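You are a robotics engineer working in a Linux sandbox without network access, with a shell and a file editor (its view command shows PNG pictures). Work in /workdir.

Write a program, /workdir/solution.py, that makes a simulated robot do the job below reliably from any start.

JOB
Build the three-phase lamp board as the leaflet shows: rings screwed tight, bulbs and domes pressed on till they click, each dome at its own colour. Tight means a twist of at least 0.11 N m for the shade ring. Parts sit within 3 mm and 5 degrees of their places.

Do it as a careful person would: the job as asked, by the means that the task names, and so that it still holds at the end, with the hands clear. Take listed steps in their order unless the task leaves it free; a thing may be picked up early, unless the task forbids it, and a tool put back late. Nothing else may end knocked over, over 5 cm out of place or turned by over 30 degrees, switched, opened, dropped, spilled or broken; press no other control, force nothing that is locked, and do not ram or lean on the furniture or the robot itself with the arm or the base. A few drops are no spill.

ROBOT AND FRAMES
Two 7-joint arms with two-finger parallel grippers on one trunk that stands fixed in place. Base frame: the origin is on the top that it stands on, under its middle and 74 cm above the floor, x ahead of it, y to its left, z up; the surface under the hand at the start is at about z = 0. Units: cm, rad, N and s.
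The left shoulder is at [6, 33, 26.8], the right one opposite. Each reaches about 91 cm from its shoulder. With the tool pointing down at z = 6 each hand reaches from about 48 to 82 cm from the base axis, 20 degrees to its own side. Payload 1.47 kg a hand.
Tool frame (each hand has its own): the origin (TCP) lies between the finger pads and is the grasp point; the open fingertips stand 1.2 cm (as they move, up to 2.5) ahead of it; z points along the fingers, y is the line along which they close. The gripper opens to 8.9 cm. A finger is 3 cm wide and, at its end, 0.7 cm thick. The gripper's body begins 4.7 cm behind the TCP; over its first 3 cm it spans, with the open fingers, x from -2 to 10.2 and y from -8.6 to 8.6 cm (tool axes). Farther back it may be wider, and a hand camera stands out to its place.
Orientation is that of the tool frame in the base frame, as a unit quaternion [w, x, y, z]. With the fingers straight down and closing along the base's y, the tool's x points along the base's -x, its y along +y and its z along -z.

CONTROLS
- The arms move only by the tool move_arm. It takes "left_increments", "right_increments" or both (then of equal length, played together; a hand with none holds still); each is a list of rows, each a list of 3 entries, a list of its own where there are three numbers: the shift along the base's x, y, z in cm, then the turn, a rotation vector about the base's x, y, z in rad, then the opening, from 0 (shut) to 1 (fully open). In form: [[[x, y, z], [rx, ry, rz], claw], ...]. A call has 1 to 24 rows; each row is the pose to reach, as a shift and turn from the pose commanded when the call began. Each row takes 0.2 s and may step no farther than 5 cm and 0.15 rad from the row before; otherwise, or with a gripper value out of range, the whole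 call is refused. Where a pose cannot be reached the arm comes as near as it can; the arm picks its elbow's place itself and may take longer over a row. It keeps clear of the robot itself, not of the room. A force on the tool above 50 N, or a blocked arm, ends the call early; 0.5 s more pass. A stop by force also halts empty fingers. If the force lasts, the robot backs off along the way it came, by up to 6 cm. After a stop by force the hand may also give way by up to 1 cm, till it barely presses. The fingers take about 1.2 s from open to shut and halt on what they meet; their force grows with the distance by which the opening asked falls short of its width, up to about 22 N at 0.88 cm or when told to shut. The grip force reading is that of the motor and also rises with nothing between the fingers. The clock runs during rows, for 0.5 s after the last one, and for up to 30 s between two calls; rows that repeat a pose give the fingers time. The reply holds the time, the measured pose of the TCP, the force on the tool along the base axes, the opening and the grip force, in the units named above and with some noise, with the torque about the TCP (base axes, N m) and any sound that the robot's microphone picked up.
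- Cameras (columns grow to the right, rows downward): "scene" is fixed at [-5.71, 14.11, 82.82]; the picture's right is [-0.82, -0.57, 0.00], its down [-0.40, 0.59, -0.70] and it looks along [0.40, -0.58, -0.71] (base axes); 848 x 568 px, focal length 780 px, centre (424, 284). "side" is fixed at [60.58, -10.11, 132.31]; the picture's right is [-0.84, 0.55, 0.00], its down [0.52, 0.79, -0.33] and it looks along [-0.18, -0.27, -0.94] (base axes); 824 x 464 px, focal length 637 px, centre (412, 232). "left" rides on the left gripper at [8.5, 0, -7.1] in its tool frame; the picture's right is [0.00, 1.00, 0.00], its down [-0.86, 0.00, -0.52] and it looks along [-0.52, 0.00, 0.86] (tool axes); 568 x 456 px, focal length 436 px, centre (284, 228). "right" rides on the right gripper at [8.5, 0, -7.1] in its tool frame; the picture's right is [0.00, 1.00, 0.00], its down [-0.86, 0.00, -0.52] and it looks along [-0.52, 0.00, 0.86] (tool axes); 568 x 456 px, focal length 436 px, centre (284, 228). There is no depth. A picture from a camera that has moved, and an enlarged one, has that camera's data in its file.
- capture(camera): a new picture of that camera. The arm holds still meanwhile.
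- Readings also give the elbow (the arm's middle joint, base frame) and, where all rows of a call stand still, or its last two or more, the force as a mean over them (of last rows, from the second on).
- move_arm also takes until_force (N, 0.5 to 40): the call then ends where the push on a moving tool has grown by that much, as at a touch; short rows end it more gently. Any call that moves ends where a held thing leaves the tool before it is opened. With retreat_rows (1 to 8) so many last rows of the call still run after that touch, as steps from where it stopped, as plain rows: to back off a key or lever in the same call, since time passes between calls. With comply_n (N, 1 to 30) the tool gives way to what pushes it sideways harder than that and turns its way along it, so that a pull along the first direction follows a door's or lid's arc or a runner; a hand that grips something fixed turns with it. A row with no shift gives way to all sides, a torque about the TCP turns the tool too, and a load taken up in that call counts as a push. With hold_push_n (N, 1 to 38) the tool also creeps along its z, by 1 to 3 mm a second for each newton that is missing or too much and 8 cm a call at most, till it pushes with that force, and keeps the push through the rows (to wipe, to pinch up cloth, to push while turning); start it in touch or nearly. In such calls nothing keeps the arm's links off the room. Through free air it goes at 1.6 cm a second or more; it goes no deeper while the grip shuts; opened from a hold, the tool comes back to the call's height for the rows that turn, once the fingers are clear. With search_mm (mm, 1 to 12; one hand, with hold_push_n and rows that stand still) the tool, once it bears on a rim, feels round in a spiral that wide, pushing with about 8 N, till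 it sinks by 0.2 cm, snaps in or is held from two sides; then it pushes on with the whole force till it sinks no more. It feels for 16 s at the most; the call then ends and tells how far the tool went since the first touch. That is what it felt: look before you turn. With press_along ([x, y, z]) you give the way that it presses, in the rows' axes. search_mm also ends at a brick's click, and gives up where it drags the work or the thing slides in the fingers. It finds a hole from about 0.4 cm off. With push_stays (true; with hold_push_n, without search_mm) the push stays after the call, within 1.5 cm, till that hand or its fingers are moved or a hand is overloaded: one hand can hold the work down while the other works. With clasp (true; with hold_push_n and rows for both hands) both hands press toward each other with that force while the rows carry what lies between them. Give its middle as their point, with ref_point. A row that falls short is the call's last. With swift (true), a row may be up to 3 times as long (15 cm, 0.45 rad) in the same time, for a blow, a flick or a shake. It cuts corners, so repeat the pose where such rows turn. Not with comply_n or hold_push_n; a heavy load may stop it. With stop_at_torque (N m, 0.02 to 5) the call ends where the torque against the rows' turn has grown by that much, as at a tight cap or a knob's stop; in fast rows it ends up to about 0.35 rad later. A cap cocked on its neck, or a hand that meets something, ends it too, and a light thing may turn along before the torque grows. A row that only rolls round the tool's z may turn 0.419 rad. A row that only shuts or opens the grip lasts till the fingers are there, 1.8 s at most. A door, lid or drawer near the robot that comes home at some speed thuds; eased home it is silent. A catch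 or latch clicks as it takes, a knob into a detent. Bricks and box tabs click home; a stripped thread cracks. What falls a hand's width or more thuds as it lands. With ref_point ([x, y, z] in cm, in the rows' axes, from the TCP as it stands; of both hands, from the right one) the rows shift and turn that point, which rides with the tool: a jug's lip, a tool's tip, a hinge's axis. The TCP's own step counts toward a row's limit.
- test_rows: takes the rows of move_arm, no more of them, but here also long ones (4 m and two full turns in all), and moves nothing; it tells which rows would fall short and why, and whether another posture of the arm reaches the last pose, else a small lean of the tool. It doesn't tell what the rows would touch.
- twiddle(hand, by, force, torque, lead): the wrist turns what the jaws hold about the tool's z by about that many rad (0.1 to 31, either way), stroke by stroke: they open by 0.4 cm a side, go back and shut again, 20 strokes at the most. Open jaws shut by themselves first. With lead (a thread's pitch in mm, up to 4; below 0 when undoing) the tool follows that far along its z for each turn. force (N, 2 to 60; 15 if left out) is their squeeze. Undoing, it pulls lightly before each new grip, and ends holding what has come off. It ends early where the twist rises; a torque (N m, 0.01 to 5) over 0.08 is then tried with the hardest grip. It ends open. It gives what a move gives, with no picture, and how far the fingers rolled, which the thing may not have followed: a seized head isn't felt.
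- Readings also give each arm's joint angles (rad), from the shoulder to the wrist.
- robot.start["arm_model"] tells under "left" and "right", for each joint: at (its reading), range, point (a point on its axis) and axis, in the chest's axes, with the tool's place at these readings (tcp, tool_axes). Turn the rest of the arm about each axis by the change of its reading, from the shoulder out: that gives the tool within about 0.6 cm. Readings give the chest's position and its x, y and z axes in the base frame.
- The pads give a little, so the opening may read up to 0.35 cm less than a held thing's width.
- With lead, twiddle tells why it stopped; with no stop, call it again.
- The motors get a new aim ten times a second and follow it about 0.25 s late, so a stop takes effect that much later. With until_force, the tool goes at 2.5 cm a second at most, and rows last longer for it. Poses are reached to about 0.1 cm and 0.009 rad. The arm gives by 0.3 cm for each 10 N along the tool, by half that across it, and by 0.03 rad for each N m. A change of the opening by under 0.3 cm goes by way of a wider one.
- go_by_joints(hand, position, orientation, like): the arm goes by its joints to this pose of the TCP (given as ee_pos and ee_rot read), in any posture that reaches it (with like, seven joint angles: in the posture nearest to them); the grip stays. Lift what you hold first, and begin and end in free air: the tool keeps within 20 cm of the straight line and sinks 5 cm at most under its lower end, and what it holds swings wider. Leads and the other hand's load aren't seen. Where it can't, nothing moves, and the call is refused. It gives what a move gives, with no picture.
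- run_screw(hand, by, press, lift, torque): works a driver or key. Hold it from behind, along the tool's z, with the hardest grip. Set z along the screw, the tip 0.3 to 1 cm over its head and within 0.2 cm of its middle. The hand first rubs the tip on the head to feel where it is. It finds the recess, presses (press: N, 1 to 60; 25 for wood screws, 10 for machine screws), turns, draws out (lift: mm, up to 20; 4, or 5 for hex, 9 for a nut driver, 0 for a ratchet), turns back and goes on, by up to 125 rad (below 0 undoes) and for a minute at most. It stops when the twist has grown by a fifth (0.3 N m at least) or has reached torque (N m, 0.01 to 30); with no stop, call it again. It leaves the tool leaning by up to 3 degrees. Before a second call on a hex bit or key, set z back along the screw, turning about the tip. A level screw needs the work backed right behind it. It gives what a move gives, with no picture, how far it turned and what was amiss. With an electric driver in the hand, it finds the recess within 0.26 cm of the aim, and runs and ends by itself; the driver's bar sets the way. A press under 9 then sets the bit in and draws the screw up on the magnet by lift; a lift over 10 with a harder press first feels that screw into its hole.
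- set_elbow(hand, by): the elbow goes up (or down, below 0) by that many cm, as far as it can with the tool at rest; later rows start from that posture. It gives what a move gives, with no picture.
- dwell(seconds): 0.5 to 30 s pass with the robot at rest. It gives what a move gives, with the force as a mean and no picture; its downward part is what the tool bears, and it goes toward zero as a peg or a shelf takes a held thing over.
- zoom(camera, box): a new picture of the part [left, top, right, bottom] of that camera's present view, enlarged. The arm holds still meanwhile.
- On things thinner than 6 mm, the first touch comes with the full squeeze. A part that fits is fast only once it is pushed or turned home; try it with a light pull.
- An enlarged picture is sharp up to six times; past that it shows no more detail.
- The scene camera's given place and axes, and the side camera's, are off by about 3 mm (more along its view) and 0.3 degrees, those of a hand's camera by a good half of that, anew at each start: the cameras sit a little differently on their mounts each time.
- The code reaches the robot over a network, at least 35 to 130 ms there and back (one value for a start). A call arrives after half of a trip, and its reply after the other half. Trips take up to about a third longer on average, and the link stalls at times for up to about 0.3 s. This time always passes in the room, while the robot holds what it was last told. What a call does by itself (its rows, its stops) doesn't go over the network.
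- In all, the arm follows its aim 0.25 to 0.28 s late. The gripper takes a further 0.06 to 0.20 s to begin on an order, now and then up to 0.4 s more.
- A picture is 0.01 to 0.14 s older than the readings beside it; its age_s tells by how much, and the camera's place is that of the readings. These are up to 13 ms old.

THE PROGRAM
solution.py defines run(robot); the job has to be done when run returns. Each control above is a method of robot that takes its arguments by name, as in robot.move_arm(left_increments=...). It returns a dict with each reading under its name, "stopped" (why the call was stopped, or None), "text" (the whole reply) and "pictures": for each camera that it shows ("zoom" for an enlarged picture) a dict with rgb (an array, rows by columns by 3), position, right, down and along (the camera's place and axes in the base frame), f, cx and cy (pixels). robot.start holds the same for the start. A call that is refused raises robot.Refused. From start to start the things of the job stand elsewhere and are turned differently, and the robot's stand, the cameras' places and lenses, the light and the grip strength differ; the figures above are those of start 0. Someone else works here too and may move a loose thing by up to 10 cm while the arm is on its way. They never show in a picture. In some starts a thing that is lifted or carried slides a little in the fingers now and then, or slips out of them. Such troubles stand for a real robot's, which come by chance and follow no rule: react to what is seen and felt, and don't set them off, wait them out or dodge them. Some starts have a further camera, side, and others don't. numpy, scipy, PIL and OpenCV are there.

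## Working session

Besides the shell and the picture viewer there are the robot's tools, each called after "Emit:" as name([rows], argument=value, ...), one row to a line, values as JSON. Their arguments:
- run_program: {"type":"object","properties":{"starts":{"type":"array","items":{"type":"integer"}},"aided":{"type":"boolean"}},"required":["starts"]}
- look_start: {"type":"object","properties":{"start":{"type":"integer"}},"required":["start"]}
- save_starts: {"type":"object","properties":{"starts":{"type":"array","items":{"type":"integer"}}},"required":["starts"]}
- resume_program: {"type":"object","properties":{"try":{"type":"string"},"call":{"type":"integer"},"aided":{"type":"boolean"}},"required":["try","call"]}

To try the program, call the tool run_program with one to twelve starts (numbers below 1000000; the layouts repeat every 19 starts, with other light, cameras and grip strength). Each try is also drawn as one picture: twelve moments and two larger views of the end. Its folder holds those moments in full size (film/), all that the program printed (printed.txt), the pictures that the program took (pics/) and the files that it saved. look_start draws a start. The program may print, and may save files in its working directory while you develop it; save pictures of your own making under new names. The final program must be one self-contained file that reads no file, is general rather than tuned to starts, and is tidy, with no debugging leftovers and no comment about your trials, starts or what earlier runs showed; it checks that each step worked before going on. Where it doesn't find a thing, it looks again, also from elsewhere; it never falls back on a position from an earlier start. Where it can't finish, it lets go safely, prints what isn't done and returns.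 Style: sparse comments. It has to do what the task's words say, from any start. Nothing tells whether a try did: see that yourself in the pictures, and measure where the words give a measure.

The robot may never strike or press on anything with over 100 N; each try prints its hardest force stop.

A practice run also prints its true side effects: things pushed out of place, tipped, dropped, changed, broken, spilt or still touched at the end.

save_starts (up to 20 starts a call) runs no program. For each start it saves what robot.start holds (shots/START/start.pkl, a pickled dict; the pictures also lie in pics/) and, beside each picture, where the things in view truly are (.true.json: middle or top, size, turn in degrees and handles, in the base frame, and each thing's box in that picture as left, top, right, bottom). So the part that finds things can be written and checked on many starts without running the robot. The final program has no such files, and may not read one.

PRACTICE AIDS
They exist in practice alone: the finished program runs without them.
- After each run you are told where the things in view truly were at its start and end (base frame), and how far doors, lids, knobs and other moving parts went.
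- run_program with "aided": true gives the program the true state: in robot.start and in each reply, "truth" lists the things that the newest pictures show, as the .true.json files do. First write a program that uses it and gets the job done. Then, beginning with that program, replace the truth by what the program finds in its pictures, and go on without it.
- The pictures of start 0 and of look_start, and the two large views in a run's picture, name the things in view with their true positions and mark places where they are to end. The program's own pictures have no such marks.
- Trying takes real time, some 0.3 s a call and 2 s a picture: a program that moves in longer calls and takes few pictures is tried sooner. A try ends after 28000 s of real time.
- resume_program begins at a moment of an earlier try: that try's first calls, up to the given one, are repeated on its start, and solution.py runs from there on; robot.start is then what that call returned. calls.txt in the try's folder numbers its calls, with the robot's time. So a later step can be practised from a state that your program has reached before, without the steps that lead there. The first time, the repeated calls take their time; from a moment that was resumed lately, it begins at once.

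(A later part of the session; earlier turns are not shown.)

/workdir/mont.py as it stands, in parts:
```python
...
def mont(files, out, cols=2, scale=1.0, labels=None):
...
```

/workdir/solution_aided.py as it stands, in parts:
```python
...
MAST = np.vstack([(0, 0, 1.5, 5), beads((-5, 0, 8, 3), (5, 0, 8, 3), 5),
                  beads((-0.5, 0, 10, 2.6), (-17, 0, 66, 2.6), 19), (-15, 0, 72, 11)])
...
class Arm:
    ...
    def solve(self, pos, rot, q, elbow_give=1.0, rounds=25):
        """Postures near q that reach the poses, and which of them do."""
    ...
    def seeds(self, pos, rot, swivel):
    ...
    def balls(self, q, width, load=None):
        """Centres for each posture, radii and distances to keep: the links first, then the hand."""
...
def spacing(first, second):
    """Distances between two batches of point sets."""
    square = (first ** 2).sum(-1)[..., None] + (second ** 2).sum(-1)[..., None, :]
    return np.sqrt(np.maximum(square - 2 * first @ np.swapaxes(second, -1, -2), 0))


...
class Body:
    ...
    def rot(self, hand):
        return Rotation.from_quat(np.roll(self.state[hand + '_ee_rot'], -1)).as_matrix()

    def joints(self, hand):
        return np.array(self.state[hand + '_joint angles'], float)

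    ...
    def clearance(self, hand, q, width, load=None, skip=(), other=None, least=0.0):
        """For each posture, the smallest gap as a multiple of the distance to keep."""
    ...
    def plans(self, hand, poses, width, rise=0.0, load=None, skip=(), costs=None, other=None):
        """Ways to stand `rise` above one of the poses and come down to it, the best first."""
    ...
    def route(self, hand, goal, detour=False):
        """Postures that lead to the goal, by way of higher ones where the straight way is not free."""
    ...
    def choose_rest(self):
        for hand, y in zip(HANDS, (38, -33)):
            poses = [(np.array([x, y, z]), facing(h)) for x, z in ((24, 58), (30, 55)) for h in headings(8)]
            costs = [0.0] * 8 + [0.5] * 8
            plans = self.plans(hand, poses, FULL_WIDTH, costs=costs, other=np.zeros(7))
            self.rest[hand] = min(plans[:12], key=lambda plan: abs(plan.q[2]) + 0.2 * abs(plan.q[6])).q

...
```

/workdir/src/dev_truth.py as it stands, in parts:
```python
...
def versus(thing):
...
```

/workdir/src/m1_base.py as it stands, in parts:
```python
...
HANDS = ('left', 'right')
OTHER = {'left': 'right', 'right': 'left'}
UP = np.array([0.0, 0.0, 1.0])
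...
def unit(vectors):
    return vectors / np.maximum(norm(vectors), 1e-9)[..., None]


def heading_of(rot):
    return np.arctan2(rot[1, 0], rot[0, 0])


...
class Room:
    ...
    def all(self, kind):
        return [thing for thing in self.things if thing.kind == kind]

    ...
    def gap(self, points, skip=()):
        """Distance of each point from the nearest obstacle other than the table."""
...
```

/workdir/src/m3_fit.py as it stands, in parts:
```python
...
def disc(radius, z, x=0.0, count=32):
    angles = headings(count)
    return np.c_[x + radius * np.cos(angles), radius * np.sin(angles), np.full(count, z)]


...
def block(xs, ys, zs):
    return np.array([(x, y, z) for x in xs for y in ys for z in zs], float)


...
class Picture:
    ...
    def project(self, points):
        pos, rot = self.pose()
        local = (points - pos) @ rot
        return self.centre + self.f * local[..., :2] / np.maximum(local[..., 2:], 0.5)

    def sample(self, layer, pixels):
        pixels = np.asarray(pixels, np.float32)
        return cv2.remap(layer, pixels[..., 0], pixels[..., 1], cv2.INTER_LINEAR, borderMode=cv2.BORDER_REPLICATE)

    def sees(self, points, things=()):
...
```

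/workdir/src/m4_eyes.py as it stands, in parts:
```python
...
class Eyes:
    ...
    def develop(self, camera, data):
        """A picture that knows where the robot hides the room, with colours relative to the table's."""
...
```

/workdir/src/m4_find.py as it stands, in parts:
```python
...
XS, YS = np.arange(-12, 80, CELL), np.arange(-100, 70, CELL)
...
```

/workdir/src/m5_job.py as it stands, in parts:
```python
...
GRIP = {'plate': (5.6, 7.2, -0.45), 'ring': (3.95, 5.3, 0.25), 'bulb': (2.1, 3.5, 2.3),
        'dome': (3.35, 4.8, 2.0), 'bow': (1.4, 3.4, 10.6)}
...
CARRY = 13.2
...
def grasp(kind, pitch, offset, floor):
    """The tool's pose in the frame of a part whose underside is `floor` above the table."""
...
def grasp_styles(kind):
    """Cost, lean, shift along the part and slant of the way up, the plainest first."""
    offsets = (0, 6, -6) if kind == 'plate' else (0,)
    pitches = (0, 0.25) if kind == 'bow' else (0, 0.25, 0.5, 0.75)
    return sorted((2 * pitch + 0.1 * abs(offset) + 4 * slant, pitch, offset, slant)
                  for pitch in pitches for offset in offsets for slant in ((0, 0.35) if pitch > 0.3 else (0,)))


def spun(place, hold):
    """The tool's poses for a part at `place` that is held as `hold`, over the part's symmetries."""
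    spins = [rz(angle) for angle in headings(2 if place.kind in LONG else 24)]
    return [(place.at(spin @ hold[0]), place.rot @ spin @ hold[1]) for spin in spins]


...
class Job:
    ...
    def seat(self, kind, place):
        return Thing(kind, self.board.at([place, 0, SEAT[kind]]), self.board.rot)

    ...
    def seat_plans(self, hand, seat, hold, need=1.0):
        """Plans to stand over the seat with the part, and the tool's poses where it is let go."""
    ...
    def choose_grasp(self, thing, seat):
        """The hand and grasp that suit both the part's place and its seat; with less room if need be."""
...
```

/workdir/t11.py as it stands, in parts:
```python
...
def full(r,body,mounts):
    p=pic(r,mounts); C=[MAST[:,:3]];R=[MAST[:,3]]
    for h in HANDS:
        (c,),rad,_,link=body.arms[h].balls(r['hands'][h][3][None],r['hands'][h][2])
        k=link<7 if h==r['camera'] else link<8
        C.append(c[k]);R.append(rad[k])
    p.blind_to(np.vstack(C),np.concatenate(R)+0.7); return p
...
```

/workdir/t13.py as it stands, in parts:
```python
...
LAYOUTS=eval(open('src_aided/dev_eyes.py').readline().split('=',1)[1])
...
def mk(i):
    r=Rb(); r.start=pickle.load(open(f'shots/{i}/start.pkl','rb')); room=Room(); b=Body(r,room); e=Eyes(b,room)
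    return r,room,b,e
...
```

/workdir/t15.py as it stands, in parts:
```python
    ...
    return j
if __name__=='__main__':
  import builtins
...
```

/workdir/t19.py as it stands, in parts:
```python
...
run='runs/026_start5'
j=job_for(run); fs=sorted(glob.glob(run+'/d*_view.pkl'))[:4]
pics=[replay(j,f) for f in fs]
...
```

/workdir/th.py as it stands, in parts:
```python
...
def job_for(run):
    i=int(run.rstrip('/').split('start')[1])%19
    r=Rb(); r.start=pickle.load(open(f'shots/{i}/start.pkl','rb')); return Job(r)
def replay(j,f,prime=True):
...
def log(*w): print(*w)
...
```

View /workdir/v/a.png

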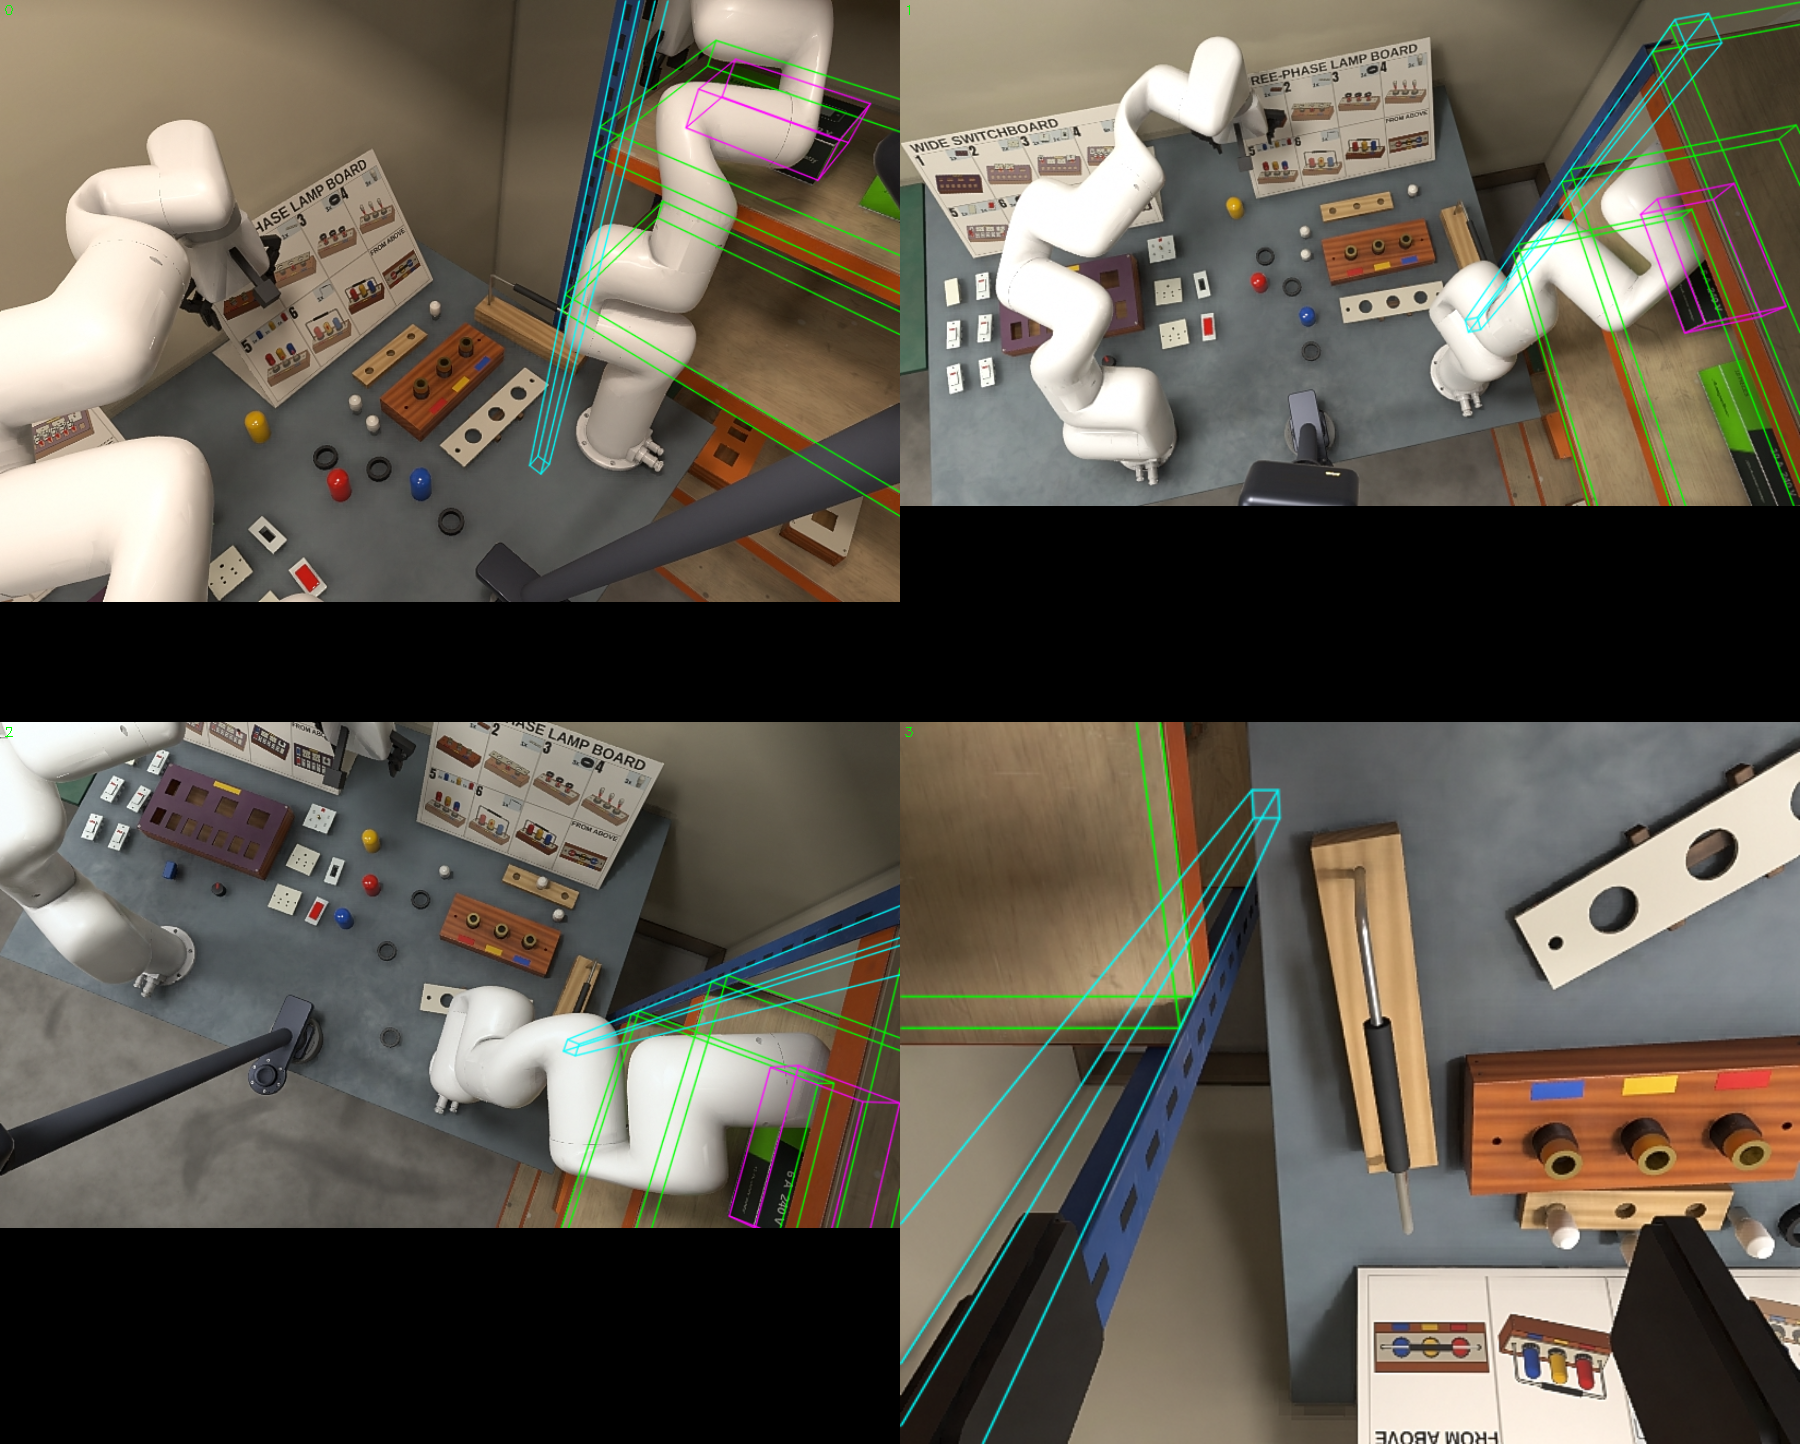

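```bash
cd /workdir && cat > t24.py <<'EOF'
from t13 import *
# orange beams: project the orange mask on the plane y=E-d and list z-bands; blue post: x-band
for i,c in ((55,'side'),(34,'side'),(22,'side'),(78,'side'),(55,'scene'),(34,'scene'),(19,'right'),(1,'scene'),(20,'side'),(39,'side'),(58,'side')):
    r,room,b,e=mk(i); E=LAYOUTS[i%19][1]; p=e.develop(c,r.start['pictures'][c])
    R,G,B=np.moveaxis(p.smooth,-1,0); orange=((R>1.9*G)&(G>1.3*B)&(R>60)).astype(np.float32); blue=((B>1.6*R)&(B>30)).astype(np.float32)
    d=4.5
    X,Z=np.meshgrid(np.arange(-20,45,.25),np.arange(5,110,.25)); P=np.stack([X,0*X+E-d,Z],-1); seen=p.sees(P)
    o=p.sample(orange,p.project(P))*seen; bl=p.sample(blue,p.project(P))*seen
    def bands(m,v):
        l,n=ndimage.label(m); return [(v[l==k].min(),v[l==k].max()) for k in range(1,n+1) if (l==k).sum()>3]
    print(i,c,E,np.round(p.given[0]),'z',np.array(bands(o.sum(1)/np.maximum(20,seen.sum(1))>0.3,Z[:,0])).tolist(),'x',np.array(bands(bl.sum(0)/np.maximum(20,seen.sum(0))>0.3,X[0])).tolist())
EOF
python3 t24.py
```

```text
55 side -47 [-11.  -6. 146.] z [[33.75, 37.0], [69.5, 73.0]] x [[28.0, 31.25]]
34 side -57 [  2. -32. 119.] z [[68.75, 72.5]] x [[28.0, 31.75]]
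22 side -47 [ -6.  -8. 139.] z [[34.25, 37.5], [69.75, 73.25]] x [[27.25, 30.75]]
78 side -47 [-14.  -1. 132.] z [[33.25, 37.0], [69.5, 73.25]] x [[28.0, 31.25]]
55 scene -47 [-8. 25. 92.] z [[34.75, 38.25]] x [[27.5, 30.75]]
34 scene -57 [-13.  28.  88.] z [] x [[27.25, 30.75]]
19 right -77 [ 10. -71.  43.] z [] x [[27.25, 34.0]]
1 scene -42 [36. 57. 68.] z [] x [[21.75, 25.0]]
20 side -42 [-26. -17. 127.] z [[30.5, 34.5], [68.0, 72.0]] x [[24.75, 28.5]]
39 side -42 [-3. 12. 95.] z [[35.0, 38.75]] x [[22.25, 25.5]]
58 side -42 [  3.  -9. 100.] z [[34.5, 38.25]] x [[22.0, 25.5]]
```

```bash
cd /workdir && echo 11; grep -n -A22 "TROUBLE the bulb does not" runs/027_start11/log.txt | cut -c1-200 | grep -v lower; grep -B12 "TROUBLE the bulb does not" runs/027_start11/log.txt | cut -c1-200| tail -9;  grep -B3 -m1 "cannot be" runs/027_start11/log.txt | cut -c1-200; echo 16; grep -A40 "not where it was" runs/027_start16/log.txt | cut -c1-220 | grep -v stock | head -24; echo 17; grep -B4 -A12 -m1 "another posture" runs/027_start17/log.txt | cut -c1-220
```

```text
11
205:[406 682s] TROUBLE the bulb does not click
206-[407 684s] STEP fit ('bulb', 6.0)
207-[409 685s]   board [0.98 0.71 1.   0.02] moved [-0.19 -0.02  0.  ] board [ 31.07 -19.3    0.  ] yaw -91.4 tilt 0.0 | err [-0.03  0.   -0.  ] yaw -91.0 tilt 0
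208-[409 685s]   hold False 0.4 0.48 [0.01 0.   0.16] [ 0.02 -0.    0.  ] bulb [ 31.19 -25.23  13.1 ] yaw -0.3 tilt 0.3 | err [0.39 0.06 0.23] yaw 14.0 tilt 9 BIGERR
209-[416 696s]   side look [1.   0.27 1.   0.07] [-0.05  0.06  0.08  0.    0.   -0.  ] [ 0.33 -0.56 -0.76]
210-[422 705s]   side look [0.92 0.37 1.   0.06] [-0.07  0.09  0.02  0.    0.   -0.  ] [-0.42 -0.73 -0.55]
211-[424 710s]   hold True 0.93 0.38 [-0.83  0.02  0.13] [  0.01 -11.1   -0.  ] bulb [ 30.37 -25.25  13.05] yaw -0.3 tilt 10.9 | err [ 0.11 -0.06  0.13] yaw 14.0 tilt 9
212-[426 714s]   board [0.99 0.64 1.   0.02] moved [0.01 0.02 0.  ] board [ 31.08 -19.28   0.  ] yaw -91.5 tilt 0.0 | err [-0.02  0.02 -0.  ] yaw -91.0 tilt 0
213-[426 714s]   hold False 0.97 0.52 [-0.01  0.   -0.01] [-0.   -0.03  0.  ] bulb [ 30.97 -25.29  13.25] yaw -136.5 tilt 0.1 | err [-0.03  0.01  0.17] yaw -122.0 tilt 2
214-[429 717s]   board [0.99 0.54 1.   0.02] moved [ 0.01 -0.02  0.  ] board [ 31.09 -19.3    0.  ] yaw -91.5 tilt 0.0 | err [-0.01 -0.   -0.  ] yaw -91.0 tilt 0
215-[429 717s]   hold False 0.78 0.52 [ 0.   -0.   -0.03] [-0.04  0.02 -0.02] bulb [ 30.88 -25.24   8.47] yaw -136.5 tilt 0.1 | err [-0.01 -0.04  0.1 ] yaw -122.0 tilt 2
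220-[435 726s]        move_arm {'heard': 'snap'}
222-[435 726s]     insert [-0.03 -0.    0.17] F=[-0.4, 0.4, 0.7] Mz=-0.01 w=2.03 z=10.79
223-[436 727s]     insert [-0.01  0.01  0.17] F=[-3.7, -1.1, 9.2] Mz=-0.02 w=2.03 z=10.79
224-[441 732s]   board [0.98 0.6  1.   0.02] moved [-0.03  0.01  0.  ] board [ 31.06 -19.29   0.  ] yaw -91.6 tilt 0.0 | err [-0.04  0.01 -0.  ] yaw -92.0 tilt 0
225-[441 732s] STEP fit ('dome', -6.0)
226-[441 732s]   grasp dome [26.42  6.13  0.  ] right 3.4 [0.   0.   4.45] 4.8 [0. 0. 1.] [ 1.09 -0.03 -0.    2.23  0.    0.94  2.4 ]
227-[446 739s]   refine [1.   1.   0.94 0.05] reddome [26.46  6.1   0.  ] yaw 0.0 tilt 0.0 | err [-0.04 -0.   -0.05] yaw 120.0 tilt 0
[401 668s]     lower [0.05 0.03 1.7 ] F=[0.9, 0.5, 0.6] Mz=0.03 w=2.08 z=12.15
[401 668s]     insert [0.05 0.03 1.7 ] F=[0.9, 0.5, 0.6] Mz=0.03 w=2.08 z=12.15
[402 670s]     insert [0.18 0.06 1.66] F=[-1.4, -0.6, 8.9] Mz=-0.01 w=2.08 z=12.11
[403 677s]        move_arm {'stopped': 'stopped in row 2 (right hand): it sank and bears again, or is held from two sides; the commanded pose is now the measured one', 'the right tool went since the f
[403 677s]     insert [ 0.56 -0.03  0.37] F=[0.9, -0.3, 1.0] Mz=0.0 w=2.03 z=10.82
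[404 678s]     insert [ 0.59 -0.02  0.32] F=[-3.9, -1.5, 11.9] Mz=-0.01 w=2.03 z=10.77
[405 680s]     insert [ 0.63 -0.    0.32] F=[-7.5, -2.1, 16.1] Mz=0.0 w=2.03 z=10.77
[406 682s]     insert [ 0.68 -0.    0.28] F=[-6.2, -2.8, 21.9] Mz=0.01 w=2.03 z=10.73
[406 682s] TROUBLE the bulb does not click
[501 818s]     insert [-0.23  0.03  0.  ] F=[-4.0, -1.7, 11.2] Mz=0.05 w=3.33 z=10.02
[506 822s]   board [0.98 0.48 1.   0.03] moved [-0.22  0.    0.  ] board [ 30.84 -19.32   0.  ] yaw -91.7 tilt 0.0 | err [ 0.04 -0.02 -0.  ] yaw -92.0 tilt 0
[506 822s] STEP fit ('dome', 6.0)
[506 822s] TROUBLE the dome cannot be reached
16
[241 399s] TROUBLE the ring is not where it was
[260 424s]   board [0.89 0.59 1.   0.02] moved [-0.02 -0.06  0.  ] board [ 30.34 -12.2    0.  ] yaw -92.0 tilt 0.0 | err [ 0.04  0.   -0.  ] yaw -92.0 tilt 0
[260 424s] STEP fit ('ring', 6.0)
[260 424s]   grasp ring [  6.74 -19.78   0.  ] left 0.8 [-0.29  0.    3.07] 5.3 [0. 0. 1.] [ 1.24  0.07  0.27  2.31  0.65  0.42 -1.14]
[267 438s] TROUBLE no free way there
[267 438s] STEP fit ('ring', 6.0)
[267 438s]   grasp ring [  6.74 -19.78   0.  ] left 0.8 [-0.29  0.    3.07] 5.3 [0. 0. 1.] [ 1.24  0.07  0.27  2.31  0.65  0.42 -1.14]
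[268 448s] TROUBLE no free way there
[268 448s] STEP fit ('ring', 6.0)
[268 448s]   grasp ring [  6.74 -19.78   0.  ] left 0.8 [-0.29  0.    3.07] 5.3 [0. 0. 1.] [ 1.24  0.07  0.27  2.31  0.65  0.42 -1.14]
[269 458s] TROUBLE no free way there
[269 458s] STEP fit ('ring', 6.0)
[269 458s]   grasp ring [  6.74 -19.78   0.  ] left 0.8 [-0.29  0.    3.07] 5.3 [0. 0. 1.] [ 1.24  0.07  0.27  2.31  0.65  0.42 -1.14]
[275 479s]    refused left [ 1.7   0.07 -0.19  2.3   0.71  0.44 -1.18] it found no way there; nothing moved
[276 481s]    refused left [ 0.79  0.06  0.77  2.39  0.39  0.25 -0.65] it found no way there; nothing moved
[279 485s]    refused left [ 0.79  0.06  0.77  2.39  0.39  0.25 -0.65] it found no way there; nothing moved
[279 485s] TROUBLE no free way there
[279 485s] STEP fit ('ring', 6.0)
[279 485s]   grasp ring [  6.74 -19.78   0.  ] left 1.1 [-0.29  0.    3.07] 5.3 [0. 0. 1.] [ 1.24  0.07  0.27  2.31  0.65  0.42 -1.14]
[282 492s]    refused left [ 0.03  0.61  1.48  2.32 -1.01  0.45  0.37] it found no way there; nothing moved
[284 494s]    refused left [ 0.03  0.61  1.48  2.32 -1.01  0.45  0.37] it found no way there; nothing moved
[285 495s]    refused left [ 0.03  0.61  1.48  2.32 -1.01  0.45  0.37] it found no way there; nothing moved
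[285 495s] TROUBLE no free way there
[285 495s] STEP fit ('ring', 6.0)
17
[402 644s]     insert [ 0.03 -0.02  0.08] F=[-4.7, -1.0, 11.1] Mz=0.01 w=2.08 z=10.53
[407 648s]   board [0.93 0.68 1.   0.02] moved [ 0.01 -0.03  0.  ] board [ 34.94 -22.06   0.  ] yaw -89.6 tilt 0.0 | err [ 0.04  0.04 -0.  ] yaw -89.0 tilt 0
[407 648s] STEP fit ('dome', -6.0)
[407 648s]   grasp dome [33.02  4.75  0.  ] right 3.4 [0.   0.   4.45] 4.8 [0. 0. 1.] [ 0.95  0.04 -0.    2.15  0.    0.95  2.  ]
[411 654s] TROUBLE the arm took another posture than planned
[411 654s] STEP fit ('dome', -6.0)
[411 654s]   grasp dome [33.02  4.75  0.  ] right 3.4 [0.   0.   4.45] 4.8 [0. 0. 1.] [ 0.95  0.04 -0.    2.15  0.    0.95  2.  ]
[413 656s] TROUBLE the arm took another posture than planned
[413 656s] STEP fit ('dome', -6.0)
[413 656s]   grasp dome [33.02  4.75  0.  ] right 3.4 [0.   0.   4.45] 4.8 [0. 0. 1.] [ 0.95  0.04 -0.    2.15  0.    0.95  2.  ]
[415 658s] TROUBLE the arm took another posture than planned
[415 658s] STEP fit ('dome', -6.0)
[415 658s]   grasp dome [33.02  4.75  0.  ] right 3.4 [0.   0.   4.45] 4.8 [0. 0. 1.] [ 0.95  0.04 -0.    2.15  0.    0.95  2.  ]
[417 660s] TROUBLE the arm took another posture than planned
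[417 660s] STEP fit ('dome', -6.0)
[417 660s]   grasp dome [33.02  4.75  0.  ] right 3.4 [0.   0.   4.45] 4.8 [0. 0. 1.] [ 0.95  0.04 -0.    2.15  0.    0.95  2.  ]
[419 663s] TROUBLE the arm took another posture than planned
```

```bash
cd /workdir && grep -B14 "401 668s.*insert" runs/027_start11/log.txt | cut -c1-200 | head -12; cat > t25.py <<'EOF'
from th import *
def prep(run,k=-1):
    j=job_for(run); f=sorted(glob.glob(run+'/d*.pkl'))[k]; replay(j,f)
    l=[x for x in open(run+'/log.txt') if '  room ' in x][-1].split('room ')[1].split(' ',2)
    j.room.right_edge,j.room.far_wall,j.room.leaflets=float(l[0]),float(l[1]),eval(l[2]); j.room.unknown=[]
    j.body.choose_rest(); j.eyes.bare=np.ones((len(XS),len(YS)),bool); j.eyes.calibrated=set(HANDS)
    return j
if __name__=='__main__':
  for run,kind,place in (('runs/027_start11','dome',6.),('runs/027_start16','ring',6.)):
    j=prep(run); b=j.body
    thing=[t for t in j.room.all(kind) if not t.fitted][0]; seat=j.seat(kind,place); print(versus(thing))
    for opening,need in ((GRIP[kind][1],1),(GRIP[kind][0]+.7,.3)):
      for cost,pitch,offset,slant in grasp_styles(kind):
        hold=grasp(kind,pitch,offset,0); poses=spun(thing,hold)
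        ways=[UP-slant*unit(rot[:,2]*[1,1,0]) for _,rot in poses]
        print(need,pitch,slant,[(h,len(b.plans(h,poses,opening,CARRY*np.array(ways),skip=[thing],need=need)),len(j.seat_plans(h,seat,hold,need)[0])) for h in HANDS])
EOF
python3 t25.py
```

```text
[375 635s]   board [0.96 0.58 1.   0.02] moved [ 0.  -0.1  0. ] board [ 31.28 -19.27   0.  ] yaw -90.7 tilt 0.0 | err [-0.02  0.03 -0.  ] yaw -91.0 tilt 0
[375 635s] STEP fit ('bulb', 6.0)
[375 635s]   grasp bulb [ 41.03 -28.72   0.  ] right 3.0 [0.  0.  4.8] 3.5 [0. 0. 1.] [-0.36 -0.38  0.46  2.52  0.2   0.97 -0.04]
[383 646s]   refine [0.97 1.   1.   0.05] bulb [ 41.05 -28.73   0.  ] yaw 0.0 tilt 0.0 | err [0.05 0.07 0.03] yaw 8.0 tilt 0
[386 649s]   confirm [0.76 0.96 1.   0.04] [-0.1 -0.   0. ] bulb [ 40.94 -28.74   0.  ] yaw 0.0 tilt 0.0 | err [-0.06  0.06  0.03] yaw 8.0 tilt 0
[386 649s]   height bulb [ 41.13 -28.74   0.21] yaw 0.0 tilt 0.0 | err [0.13 0.06 0.24] yaw 8.0 tilt 0
[389 654s]     grip [ 0.06  0.14 -0.05] F=[-1.0, 0.2, -0.3] Mz=-0.02 w=2.08 z=5.15
[394 660s]   board [0.97 0.7  1.   0.03] moved [ 0.03 -0.05  0.  ] board [ 31.31 -19.32   0.  ] yaw -90.6 tilt 0.0 | err [ 0.01 -0.02 -0.  ] yaw -91.0 tilt 0
[394 660s]   hold False 0.76 0.49 [-0.    0.03 -0.04] [-0.01 -0.01 -0.  ] bulb [ 31.14 -25.29  13.26] yaw -0.8 tilt 0.1 | err [0.25 0.02 0.49] yaw 8.0 tilt 0 BIGERR
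[396 662s]   board [0.94 0.43 1.   0.02] moved [-0.06  0.04  0.  ] board [ 31.25 -19.28   0.  ] yaw -90.5 tilt 0.0 | err [-0.05  0.02 -0.  ] yaw -91.0 tilt 0
[396 662s]   hold False 0.73 0.55 [ 0.01 -0.    0.04] [0.03 0.   0.  ] bulb [ 31.24 -25.34   8.37] yaw -0.7 tilt 0.1 | err [0.24 0.06 0.39] yaw 8.0 tilt 0 BIGERR
[399 665s]     lower [ 0.02 -0.01  2.61] F=[-0.5, 0.1, -0.8] Mz=-0.02 w=2.08 z=13.06
bluedome [ 9.13 -0.99  0.  ] yaw 0.0 tilt 0.0 | err [-0.07  0.01 -0.05] yaw 41.0 tilt 0
1 0 0 [('left', 0, 76), ('right', 0, 28)]
1 0.25 0 [('left', 0, 93), ('right', 0, 37)]
1 0.5 0 [('left', 0, 55), ('right', 0, 42)]
1 0.75 0 [('left', 0, 19), ('right', 0, 37)]
1 0.5 0.35 [('left', 0, 55), ('right', 0, 42)]
1 0.75 0.35 [('left', 0, 19), ('right', 0, 37)]
0.3 0 0 [('left', 0, 100), ('right', 0, 54)]
0.3 0.25 0 [('left', 0, 119), ('right', 0, 50)]
0.3 0.5 0 [('left', 0, 58), ('right', 0, 46)]
0.3 0.75 0 [('left', 0, 19), ('right', 0, 45)]
0.3 0.5 0.35 [('left', 0, 58), ('right', 0, 46)]
0.3 0.75 0.35 [('left', 0, 19), ('right', 0, 45)]
ring [  4.74 -10.83   0.  ] yaw 0.0 tilt 0.0 | err [-1.96  8.97  0.  ] yaw -125.0 tilt 0 BIGERR
1 0 0 [('left', 0, 136), ('right', 0, 23)]
1 0.25 0 [('left', 4, 104), ('right', 0, 36)]
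1 0.5 0 [('left', 6, 93), ('right', 0, 35)]
1 0.75 0 [('left', 9, 77), ('right', 2, 38)]
1 0.5 0.35 [('left', 6, 93), ('right', 0, 35)]
1 0.75 0.35 [('left', 12, 77), ('right', 2, 38)]
0.3 0 0 [('left', 0, 136), ('right', 0, 69)]
0.3 0.25 0 [('left', 30, 125), ('right', 4, 49)]
0.3 0.5 0 [('left', 6, 103), ('right', 0, 41)]
0.3 0.75 0 [('left', 11, 84), ('right', 2, 44)]
0.3 0.5 0.35 [('left', 6, 103), ('right', 1, 41)]
0.3 0.75 0.35 [('left', 12, 84), ('right', 3, 44)]
```

```bash
cd /workdir && cat > t26.py <<'EOF'
from t25 import *
j=prep('runs/027_start11'); b=j.body; kind='dome'
thing=[t for t in j.room.all(kind) if not t.fitted][0]
for hand in HANDS:
  arm=b.arms[hand]
  for pitch in (0,0.25,0.5,0.75):
    hold=grasp(kind,pitch,0,0); poses=spun(thing,hold); res=[]
    for pos,rot in poses:
        n=7; P=np.tile(pos,(n,1)); R=np.tile(rot,(n,1,1))
        q,good=arm.solve(P,R,arm.seeds(P,R,np.array(b.SWIVELS)),elbow_give=0.05)
        if not good.any(): continue
        q=q[good]; worst=np.full(len(q),9.); why=['']*len(q)
        for h in (0,4,8,13):
            q2,ok=arm.solve(P[good]+h*UP,R[good],q,rounds=8); g=b.clearance(hand,q2,4.1,None,[thing],b.rest[OTHER[hand]])
            c,r,keep,link=arm.balls(q2,4.1)
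            for k in range(len(q)):
                if not ok[k]: g[k]=-9
                if g[k]<worst[k]:
                    rg=(j.room.gap(c[k],[thing])-r)/keep; mg=(spacing(c[k],MAST[:,:3])-MAST[:,3]).min(1)-.5-r
                    worst[k]=g[k]; why[k]=f'h{h} room {rg[link>0].min():.1f}@{link[link>0][rg[link>0].argmin()]} mast {(mg/keep).min():.1f}@{link[(mg/keep).argmin()]}'
        k=worst.argmax(); res.append((round(worst[k],1),round(np.degrees(heading_of(rot))),why[k],np.round(q[k],1).tolist()))
    print(hand,pitch,*sorted(res,reverse=True)[:2])
EOF
python3 t26.py
```

```text
left 0 (np.float64(-0.7), 0, 'h0 room -0.7@7 mast 2.6@7', [2.5, -0.1, -1.0, 2.7, -0.1, 0.5, 1.6]) (np.float64(-1.7), -15, 'h4 room -1.7@7 mast 4.2@6', [1.0, -0.0, 0.5, 2.7, 0.0, 0.5, 1.2])
left 0.25 (np.float64(-1.3), 180, 'h0 room -0.7@7 mast -1.3@7', [2.4, -0.0, -1.0, 2.7, 0.4, 0.6, -2.1]) (np.float64(-1.9), -15, 'h0 room -1.9@7 mast -1.4@7', [-2.9, 0.4, -1.6, 2.8, 0.4, 0.4, 1.1])
left 0.5 (np.float64(-1.6), 180, 'h0 room -1.6@7 mast 3.9@7', [2.9, -0.6, -1.7, 2.6, -0.2, 0.7, -1.8]) (np.float64(-2.3), 165, 'h4 room -2.3@7 mast 5.9@7', [0.7, 0.2, 0.5, 2.5, 0.4, 0.9, -2.5])
left 0.75 (np.float64(-0.1), 180, 'h4 room -0.1@7 mast 11.4@7', [1.6, 0.3, -0.5, 2.4, 0.9, 1.1, -2.7]) (np.float64(-1.9), 165, 'h0 room -1.9@7 mast 6.8@4', [2.1, 0.5, -1.0, 2.3, 0.9, 1.4, -3.0])
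right 0 (np.float64(-0.7), 0, 'h0 room -0.7@7 mast 2.6@7', [2.4, -0.2, -1.0, 2.8, -0.3, 0.5, 1.7]) (np.float64(-1.7), -15, 'h4 room -1.7@7 mast 4.5@6', [2.4, -0.2, -1.0, 2.8, -0.3, 0.5, 1.9])
right 0.25 (np.float64(-1.3), 180, 'h0 room -0.7@7 mast -1.3@7', [0.4, -0.1, 1.0, 2.7, 0.6, 0.6, -2.3]) (np.float64(-1.9), -15, 'h0 room -1.9@7 mast -1.4@7', [1.6, -0.1, 0.0, 2.7, -0.4, 0.6, 2.2])
right 0.5 (np.float64(-1.6), 180, 'h4 room -1.6@7 mast 5.8@7', [2.2, 0.1, -1.0, 2.6, 0.7, 0.8, -2.5]) (np.float64(-2.3), 165, 'h0 room -2.3@7 mast 3.9@7', [0.2, -0.1, 1.0, 2.7, 0.9, 0.7, -2.4])
right 0.75 (np.float64(-0.1), 180, 'h0 room -0.1@7 mast 9.5@7', [0.6, 0.2, 0.5, 2.5, 0.7, 1.0, -2.6]) (np.float64(-1.9), 165, 'h4 room -1.9@7 mast 11.4@7', [0.5, 0.1, 0.5, 2.6, 0.9, 0.9, -2.6])
```

```bash
cd /workdir && cat > t27.py <<'EOF'
from t25 import *
ims=[]
for run,pat in (('runs/027_start11','*_view.pkl'),('runs/027_start16','*_view.pkl'),('runs/027_start7','*_hover_dome.pkl')):
    j=job_for(run)
    for f in sorted(glob.glob(run+'/d'+pat)):
        p=replay(j,f); pt=np.array([[5,0,5.]]); uv=p.project(pt)[0]
        if (uv>40).all() and (uv<p.size-40).all():
            im=cv2.resize(np.ascontiguousarray(p.rgb[:,:,::-1]),None,fx=1.5,fy=1.5); im=cv2.convertScaleAbs(im,alpha=1.6)
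            for P in (disc(5.6,4.6),block((-12,7.4),(-2.9,2.9),[9.6])[[0,1,3,2]]):
                cv2.polylines(im,[(p.project(P)*1.5).astype(np.int32)],True,(0,255,0),1)
            ims.append(im)
mont(ims[:4],'v/a.png',2)
EOF
python3 t27.py
```

```text
(no output)
```

View /workdir/v/a.png

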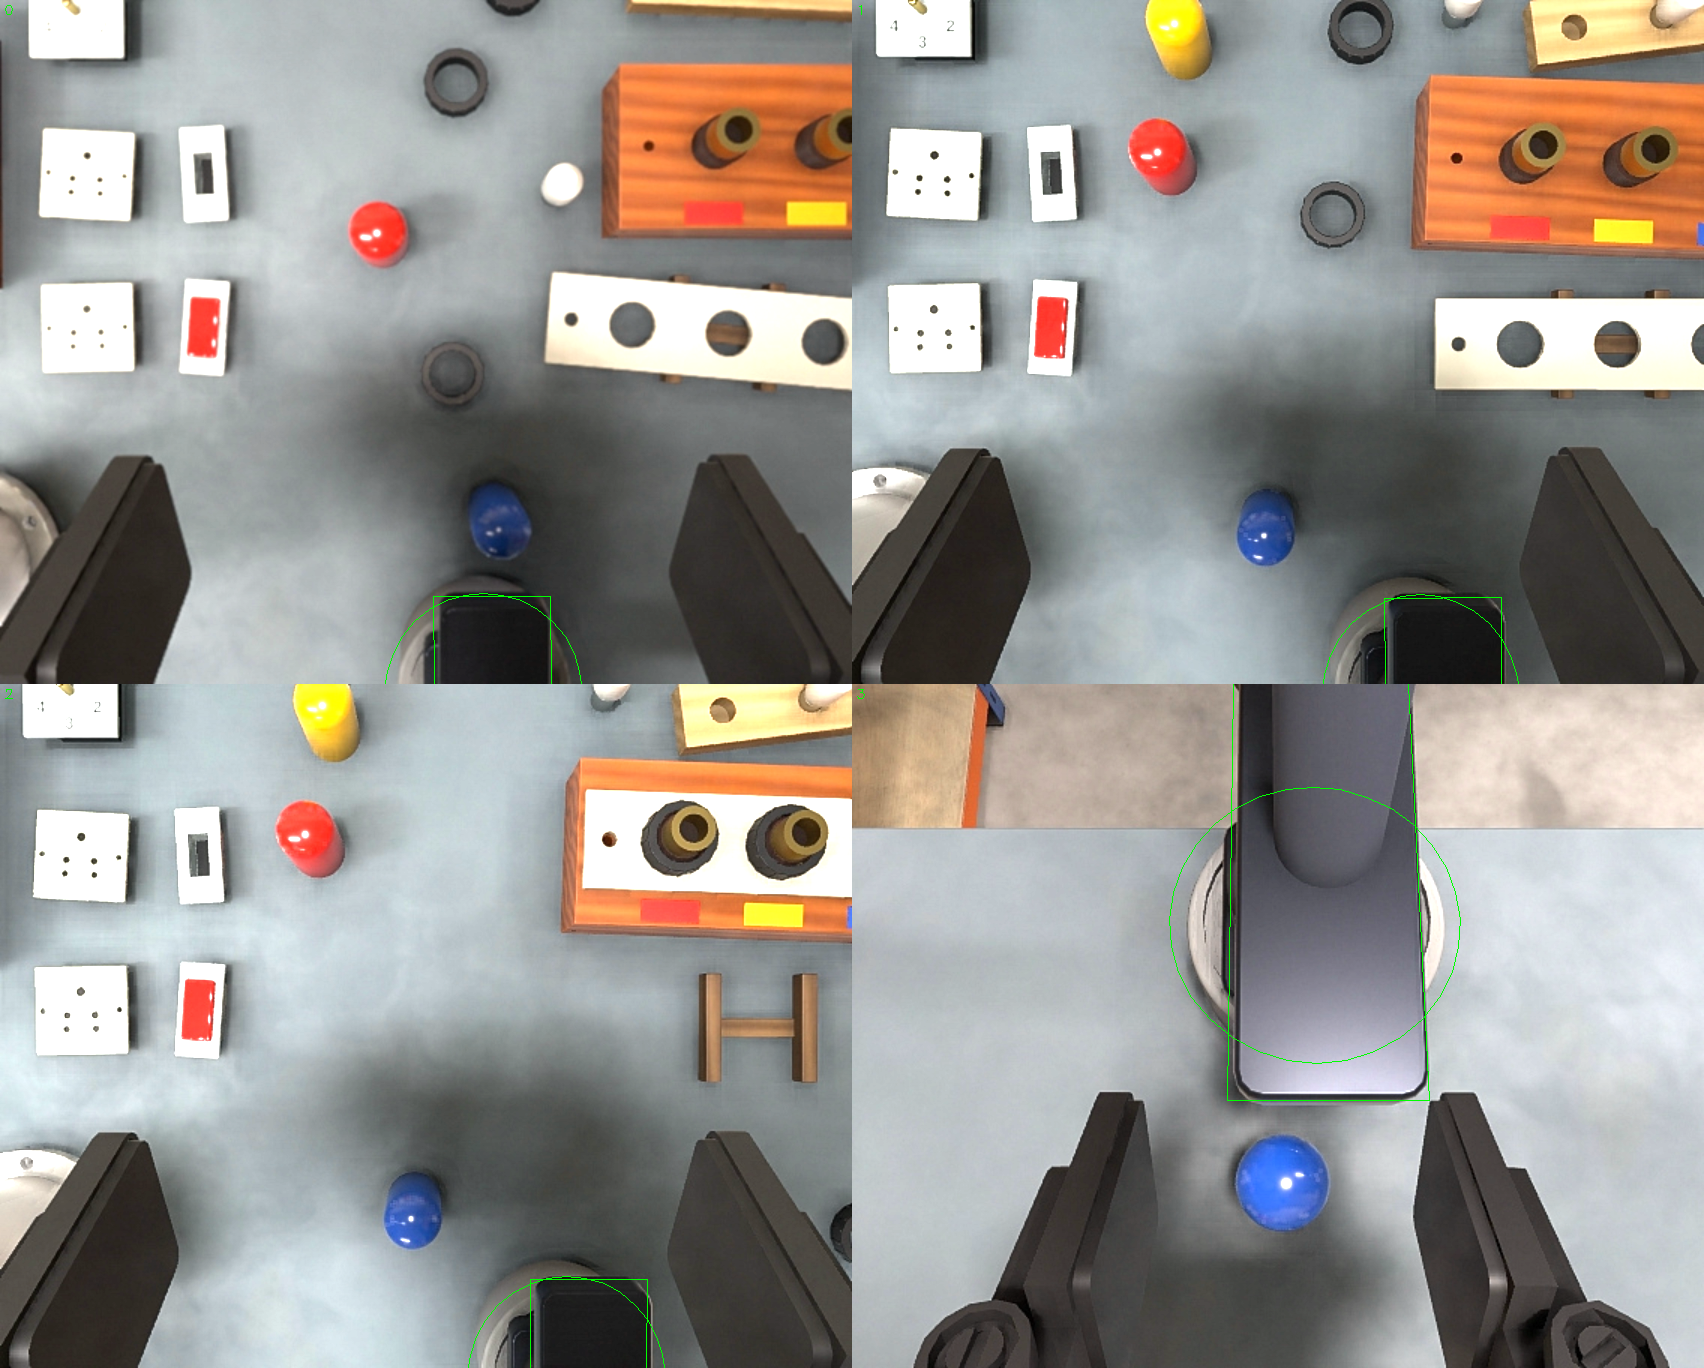

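```bash
cd /workdir && cat > t28.py <<'EOF'
from t25 import *
j=prep('runs/027_start16'); b=j.body; kind='ring'
thing=[t for t in j.room.all(kind) if not t.fitted][0]; thing.pos[:2]=6.74,-19.78
print(b.rest)
for h in HANDS: b.state[h+'_joint angles']=b.rest[h]; b.state[h+'_gripper_width']=5.3
g=j.choose_grasp(thing,j.seat(kind,6.))
for pl in g.plans[:6]:
    t0=time.time(); r=b.route(pl.hand,pl.q); q=np.linspace(b.joints(pl.hand),pl.q,12)
    print(pl.hand,round(pl.score,1),pl.q,r and len(r),round(time.time()-t0,1),b.clearance(pl.hand,q,5.3,least=1.0))
for cost,pitch,offset,slant in grasp_styles(kind):
        hold=grasp(kind,pitch,offset,0); poses=spun(thing,hold)
        ways=[UP-slant*unit(rot[:,2]*[1,1,0]) for _,rot in poses]
        print(pitch,slant,[(h,[round(p.score,1) for p in b.plans(h,poses,5.3,CARRY*np.array(ways),skip=[thing])[:3]]) for h in HANDS])
EOF
python3 t28.py; grep -A30 "285 495s. STEP" runs/027_start16/log.txt | cut -c1-200 | head
```

```text
{'left': array([-0.21, -0.46, -0.  ,  1.49, -0.  ,  2.11, -0.21]), 'right': array([-1.44, -0.73,  0.38,  1.36,  0.39,  2.44, -0.06])}
  grasp ring [  6.74 -19.78   0.  ] left 0.8 [-0.29  0.    3.07] 5.3 [0. 0. 1.] [ 1.24  0.07  0.27  2.31  0.65  0.42 -1.14]
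left 1.8 [ 1.24  0.07  0.27  2.31  0.65  0.42 -1.14] None 0.9 [ 9.33  9.33  9.33  9.33  9.33  9.33  9.33  9.33  6.33 -1.89 -4.62  1.21]
left 1.7 [ 1.7   0.07 -0.19  2.3   0.71  0.44 -1.18] None 1.0 [ 9.33  9.33  9.33  9.33  9.33  9.33  9.33  9.33  6.53 -1.91 -4.76  1.21]
left 1.4 [ 2.22  0.09 -0.72  2.3   0.78  0.47 -1.23] None 1.0 [ 9.33  9.33  9.33  9.33  9.33  9.33  9.33  9.33  6.25 -2.09 -4.57  1.21]
left 1.3 [ 0.03  0.72  1.49  2.28 -0.87  0.51 -0.04] 2 0.2 [9.33 9.33 9.33 8.72 7.34 7.57 5.48 6.8  4.14 2.75 0.41 1.21]
left 1.2 [ 0.03  0.61  1.48  2.32 -1.01  0.45  0.37] 2 0.4 [ 9.33  9.33  9.33  8.67  6.81  7.32  5.79  6.7   6.69  4.1  -0.16  0.9 ]
left 1.2 [ 0.79  0.06  0.77  2.39  0.39  0.25 -0.65] None 0.8 [ 9.33  9.33  9.33  9.33  9.33  9.33  9.33  9.33  6.42 -0.07 -4.73  0.9 ]
0 0 [('left', []), ('right', [])]
0.25 0 [('left', []), ('right', [])]
0.5 0 [('left', [np.float64(1.8), np.float64(1.7), np.float64(1.4)]), ('right', [])]
0.75 0 [('left', [np.float64(2.0), np.float64(1.9), np.float64(1.9)]), ('right', [])]
0.5 0.35 [('left', [np.float64(3.1), np.float64(3.0), np.float64(2.9)]), ('right', [])]
0.75 0.35 [('left', [np.float64(3.3), np.float64(3.2), np.float64(3.1)]), ('right', [])]
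[285 495s] STEP fit ('ring', 6.0)
[285 495s]   grasp ring [  6.74 -19.78   0.  ] left 0.8 [-0.29  0.    3.07] 5.3 [0. 0. 1.] [ 1.24  0.07  0.27  2.31  0.65  0.42 -1.14]
[288 499s]    refused left [ 1.24  0.07  0.27  2.31  0.65  0.42 -1.14] it found no way there; nothing moved
[290 502s]    refused left [ 1.24  0.07  0.27  2.31  0.65  0.42 -1.14] it found no way there; nothing moved
[291 503s]    refused left [ 1.7   0.07 -0.19  2.3   0.71  0.44 -1.18] it found no way there; nothing moved
[291 503s]    refused left [ 0.79  0.06  0.77  2.39  0.39  0.25 -0.65] it found no way there; nothing moved
[291 503s] TROUBLE no free way there
[291 503s] STEP fit ('ring', 6.0)
[291 503s]   grasp ring [  6.74 -19.78   0.  ] left 1.2 [-0.29  0.    3.07] 5.3 [0. 0. 1.] [ 1.24  0.07  0.27  2.31  0.65  0.42 -1.14]
[292 505s]    refused left [ 1.24  0.07  0.27  2.31  0.65  0.42 -1.14] it found no way there; nothing moved
```

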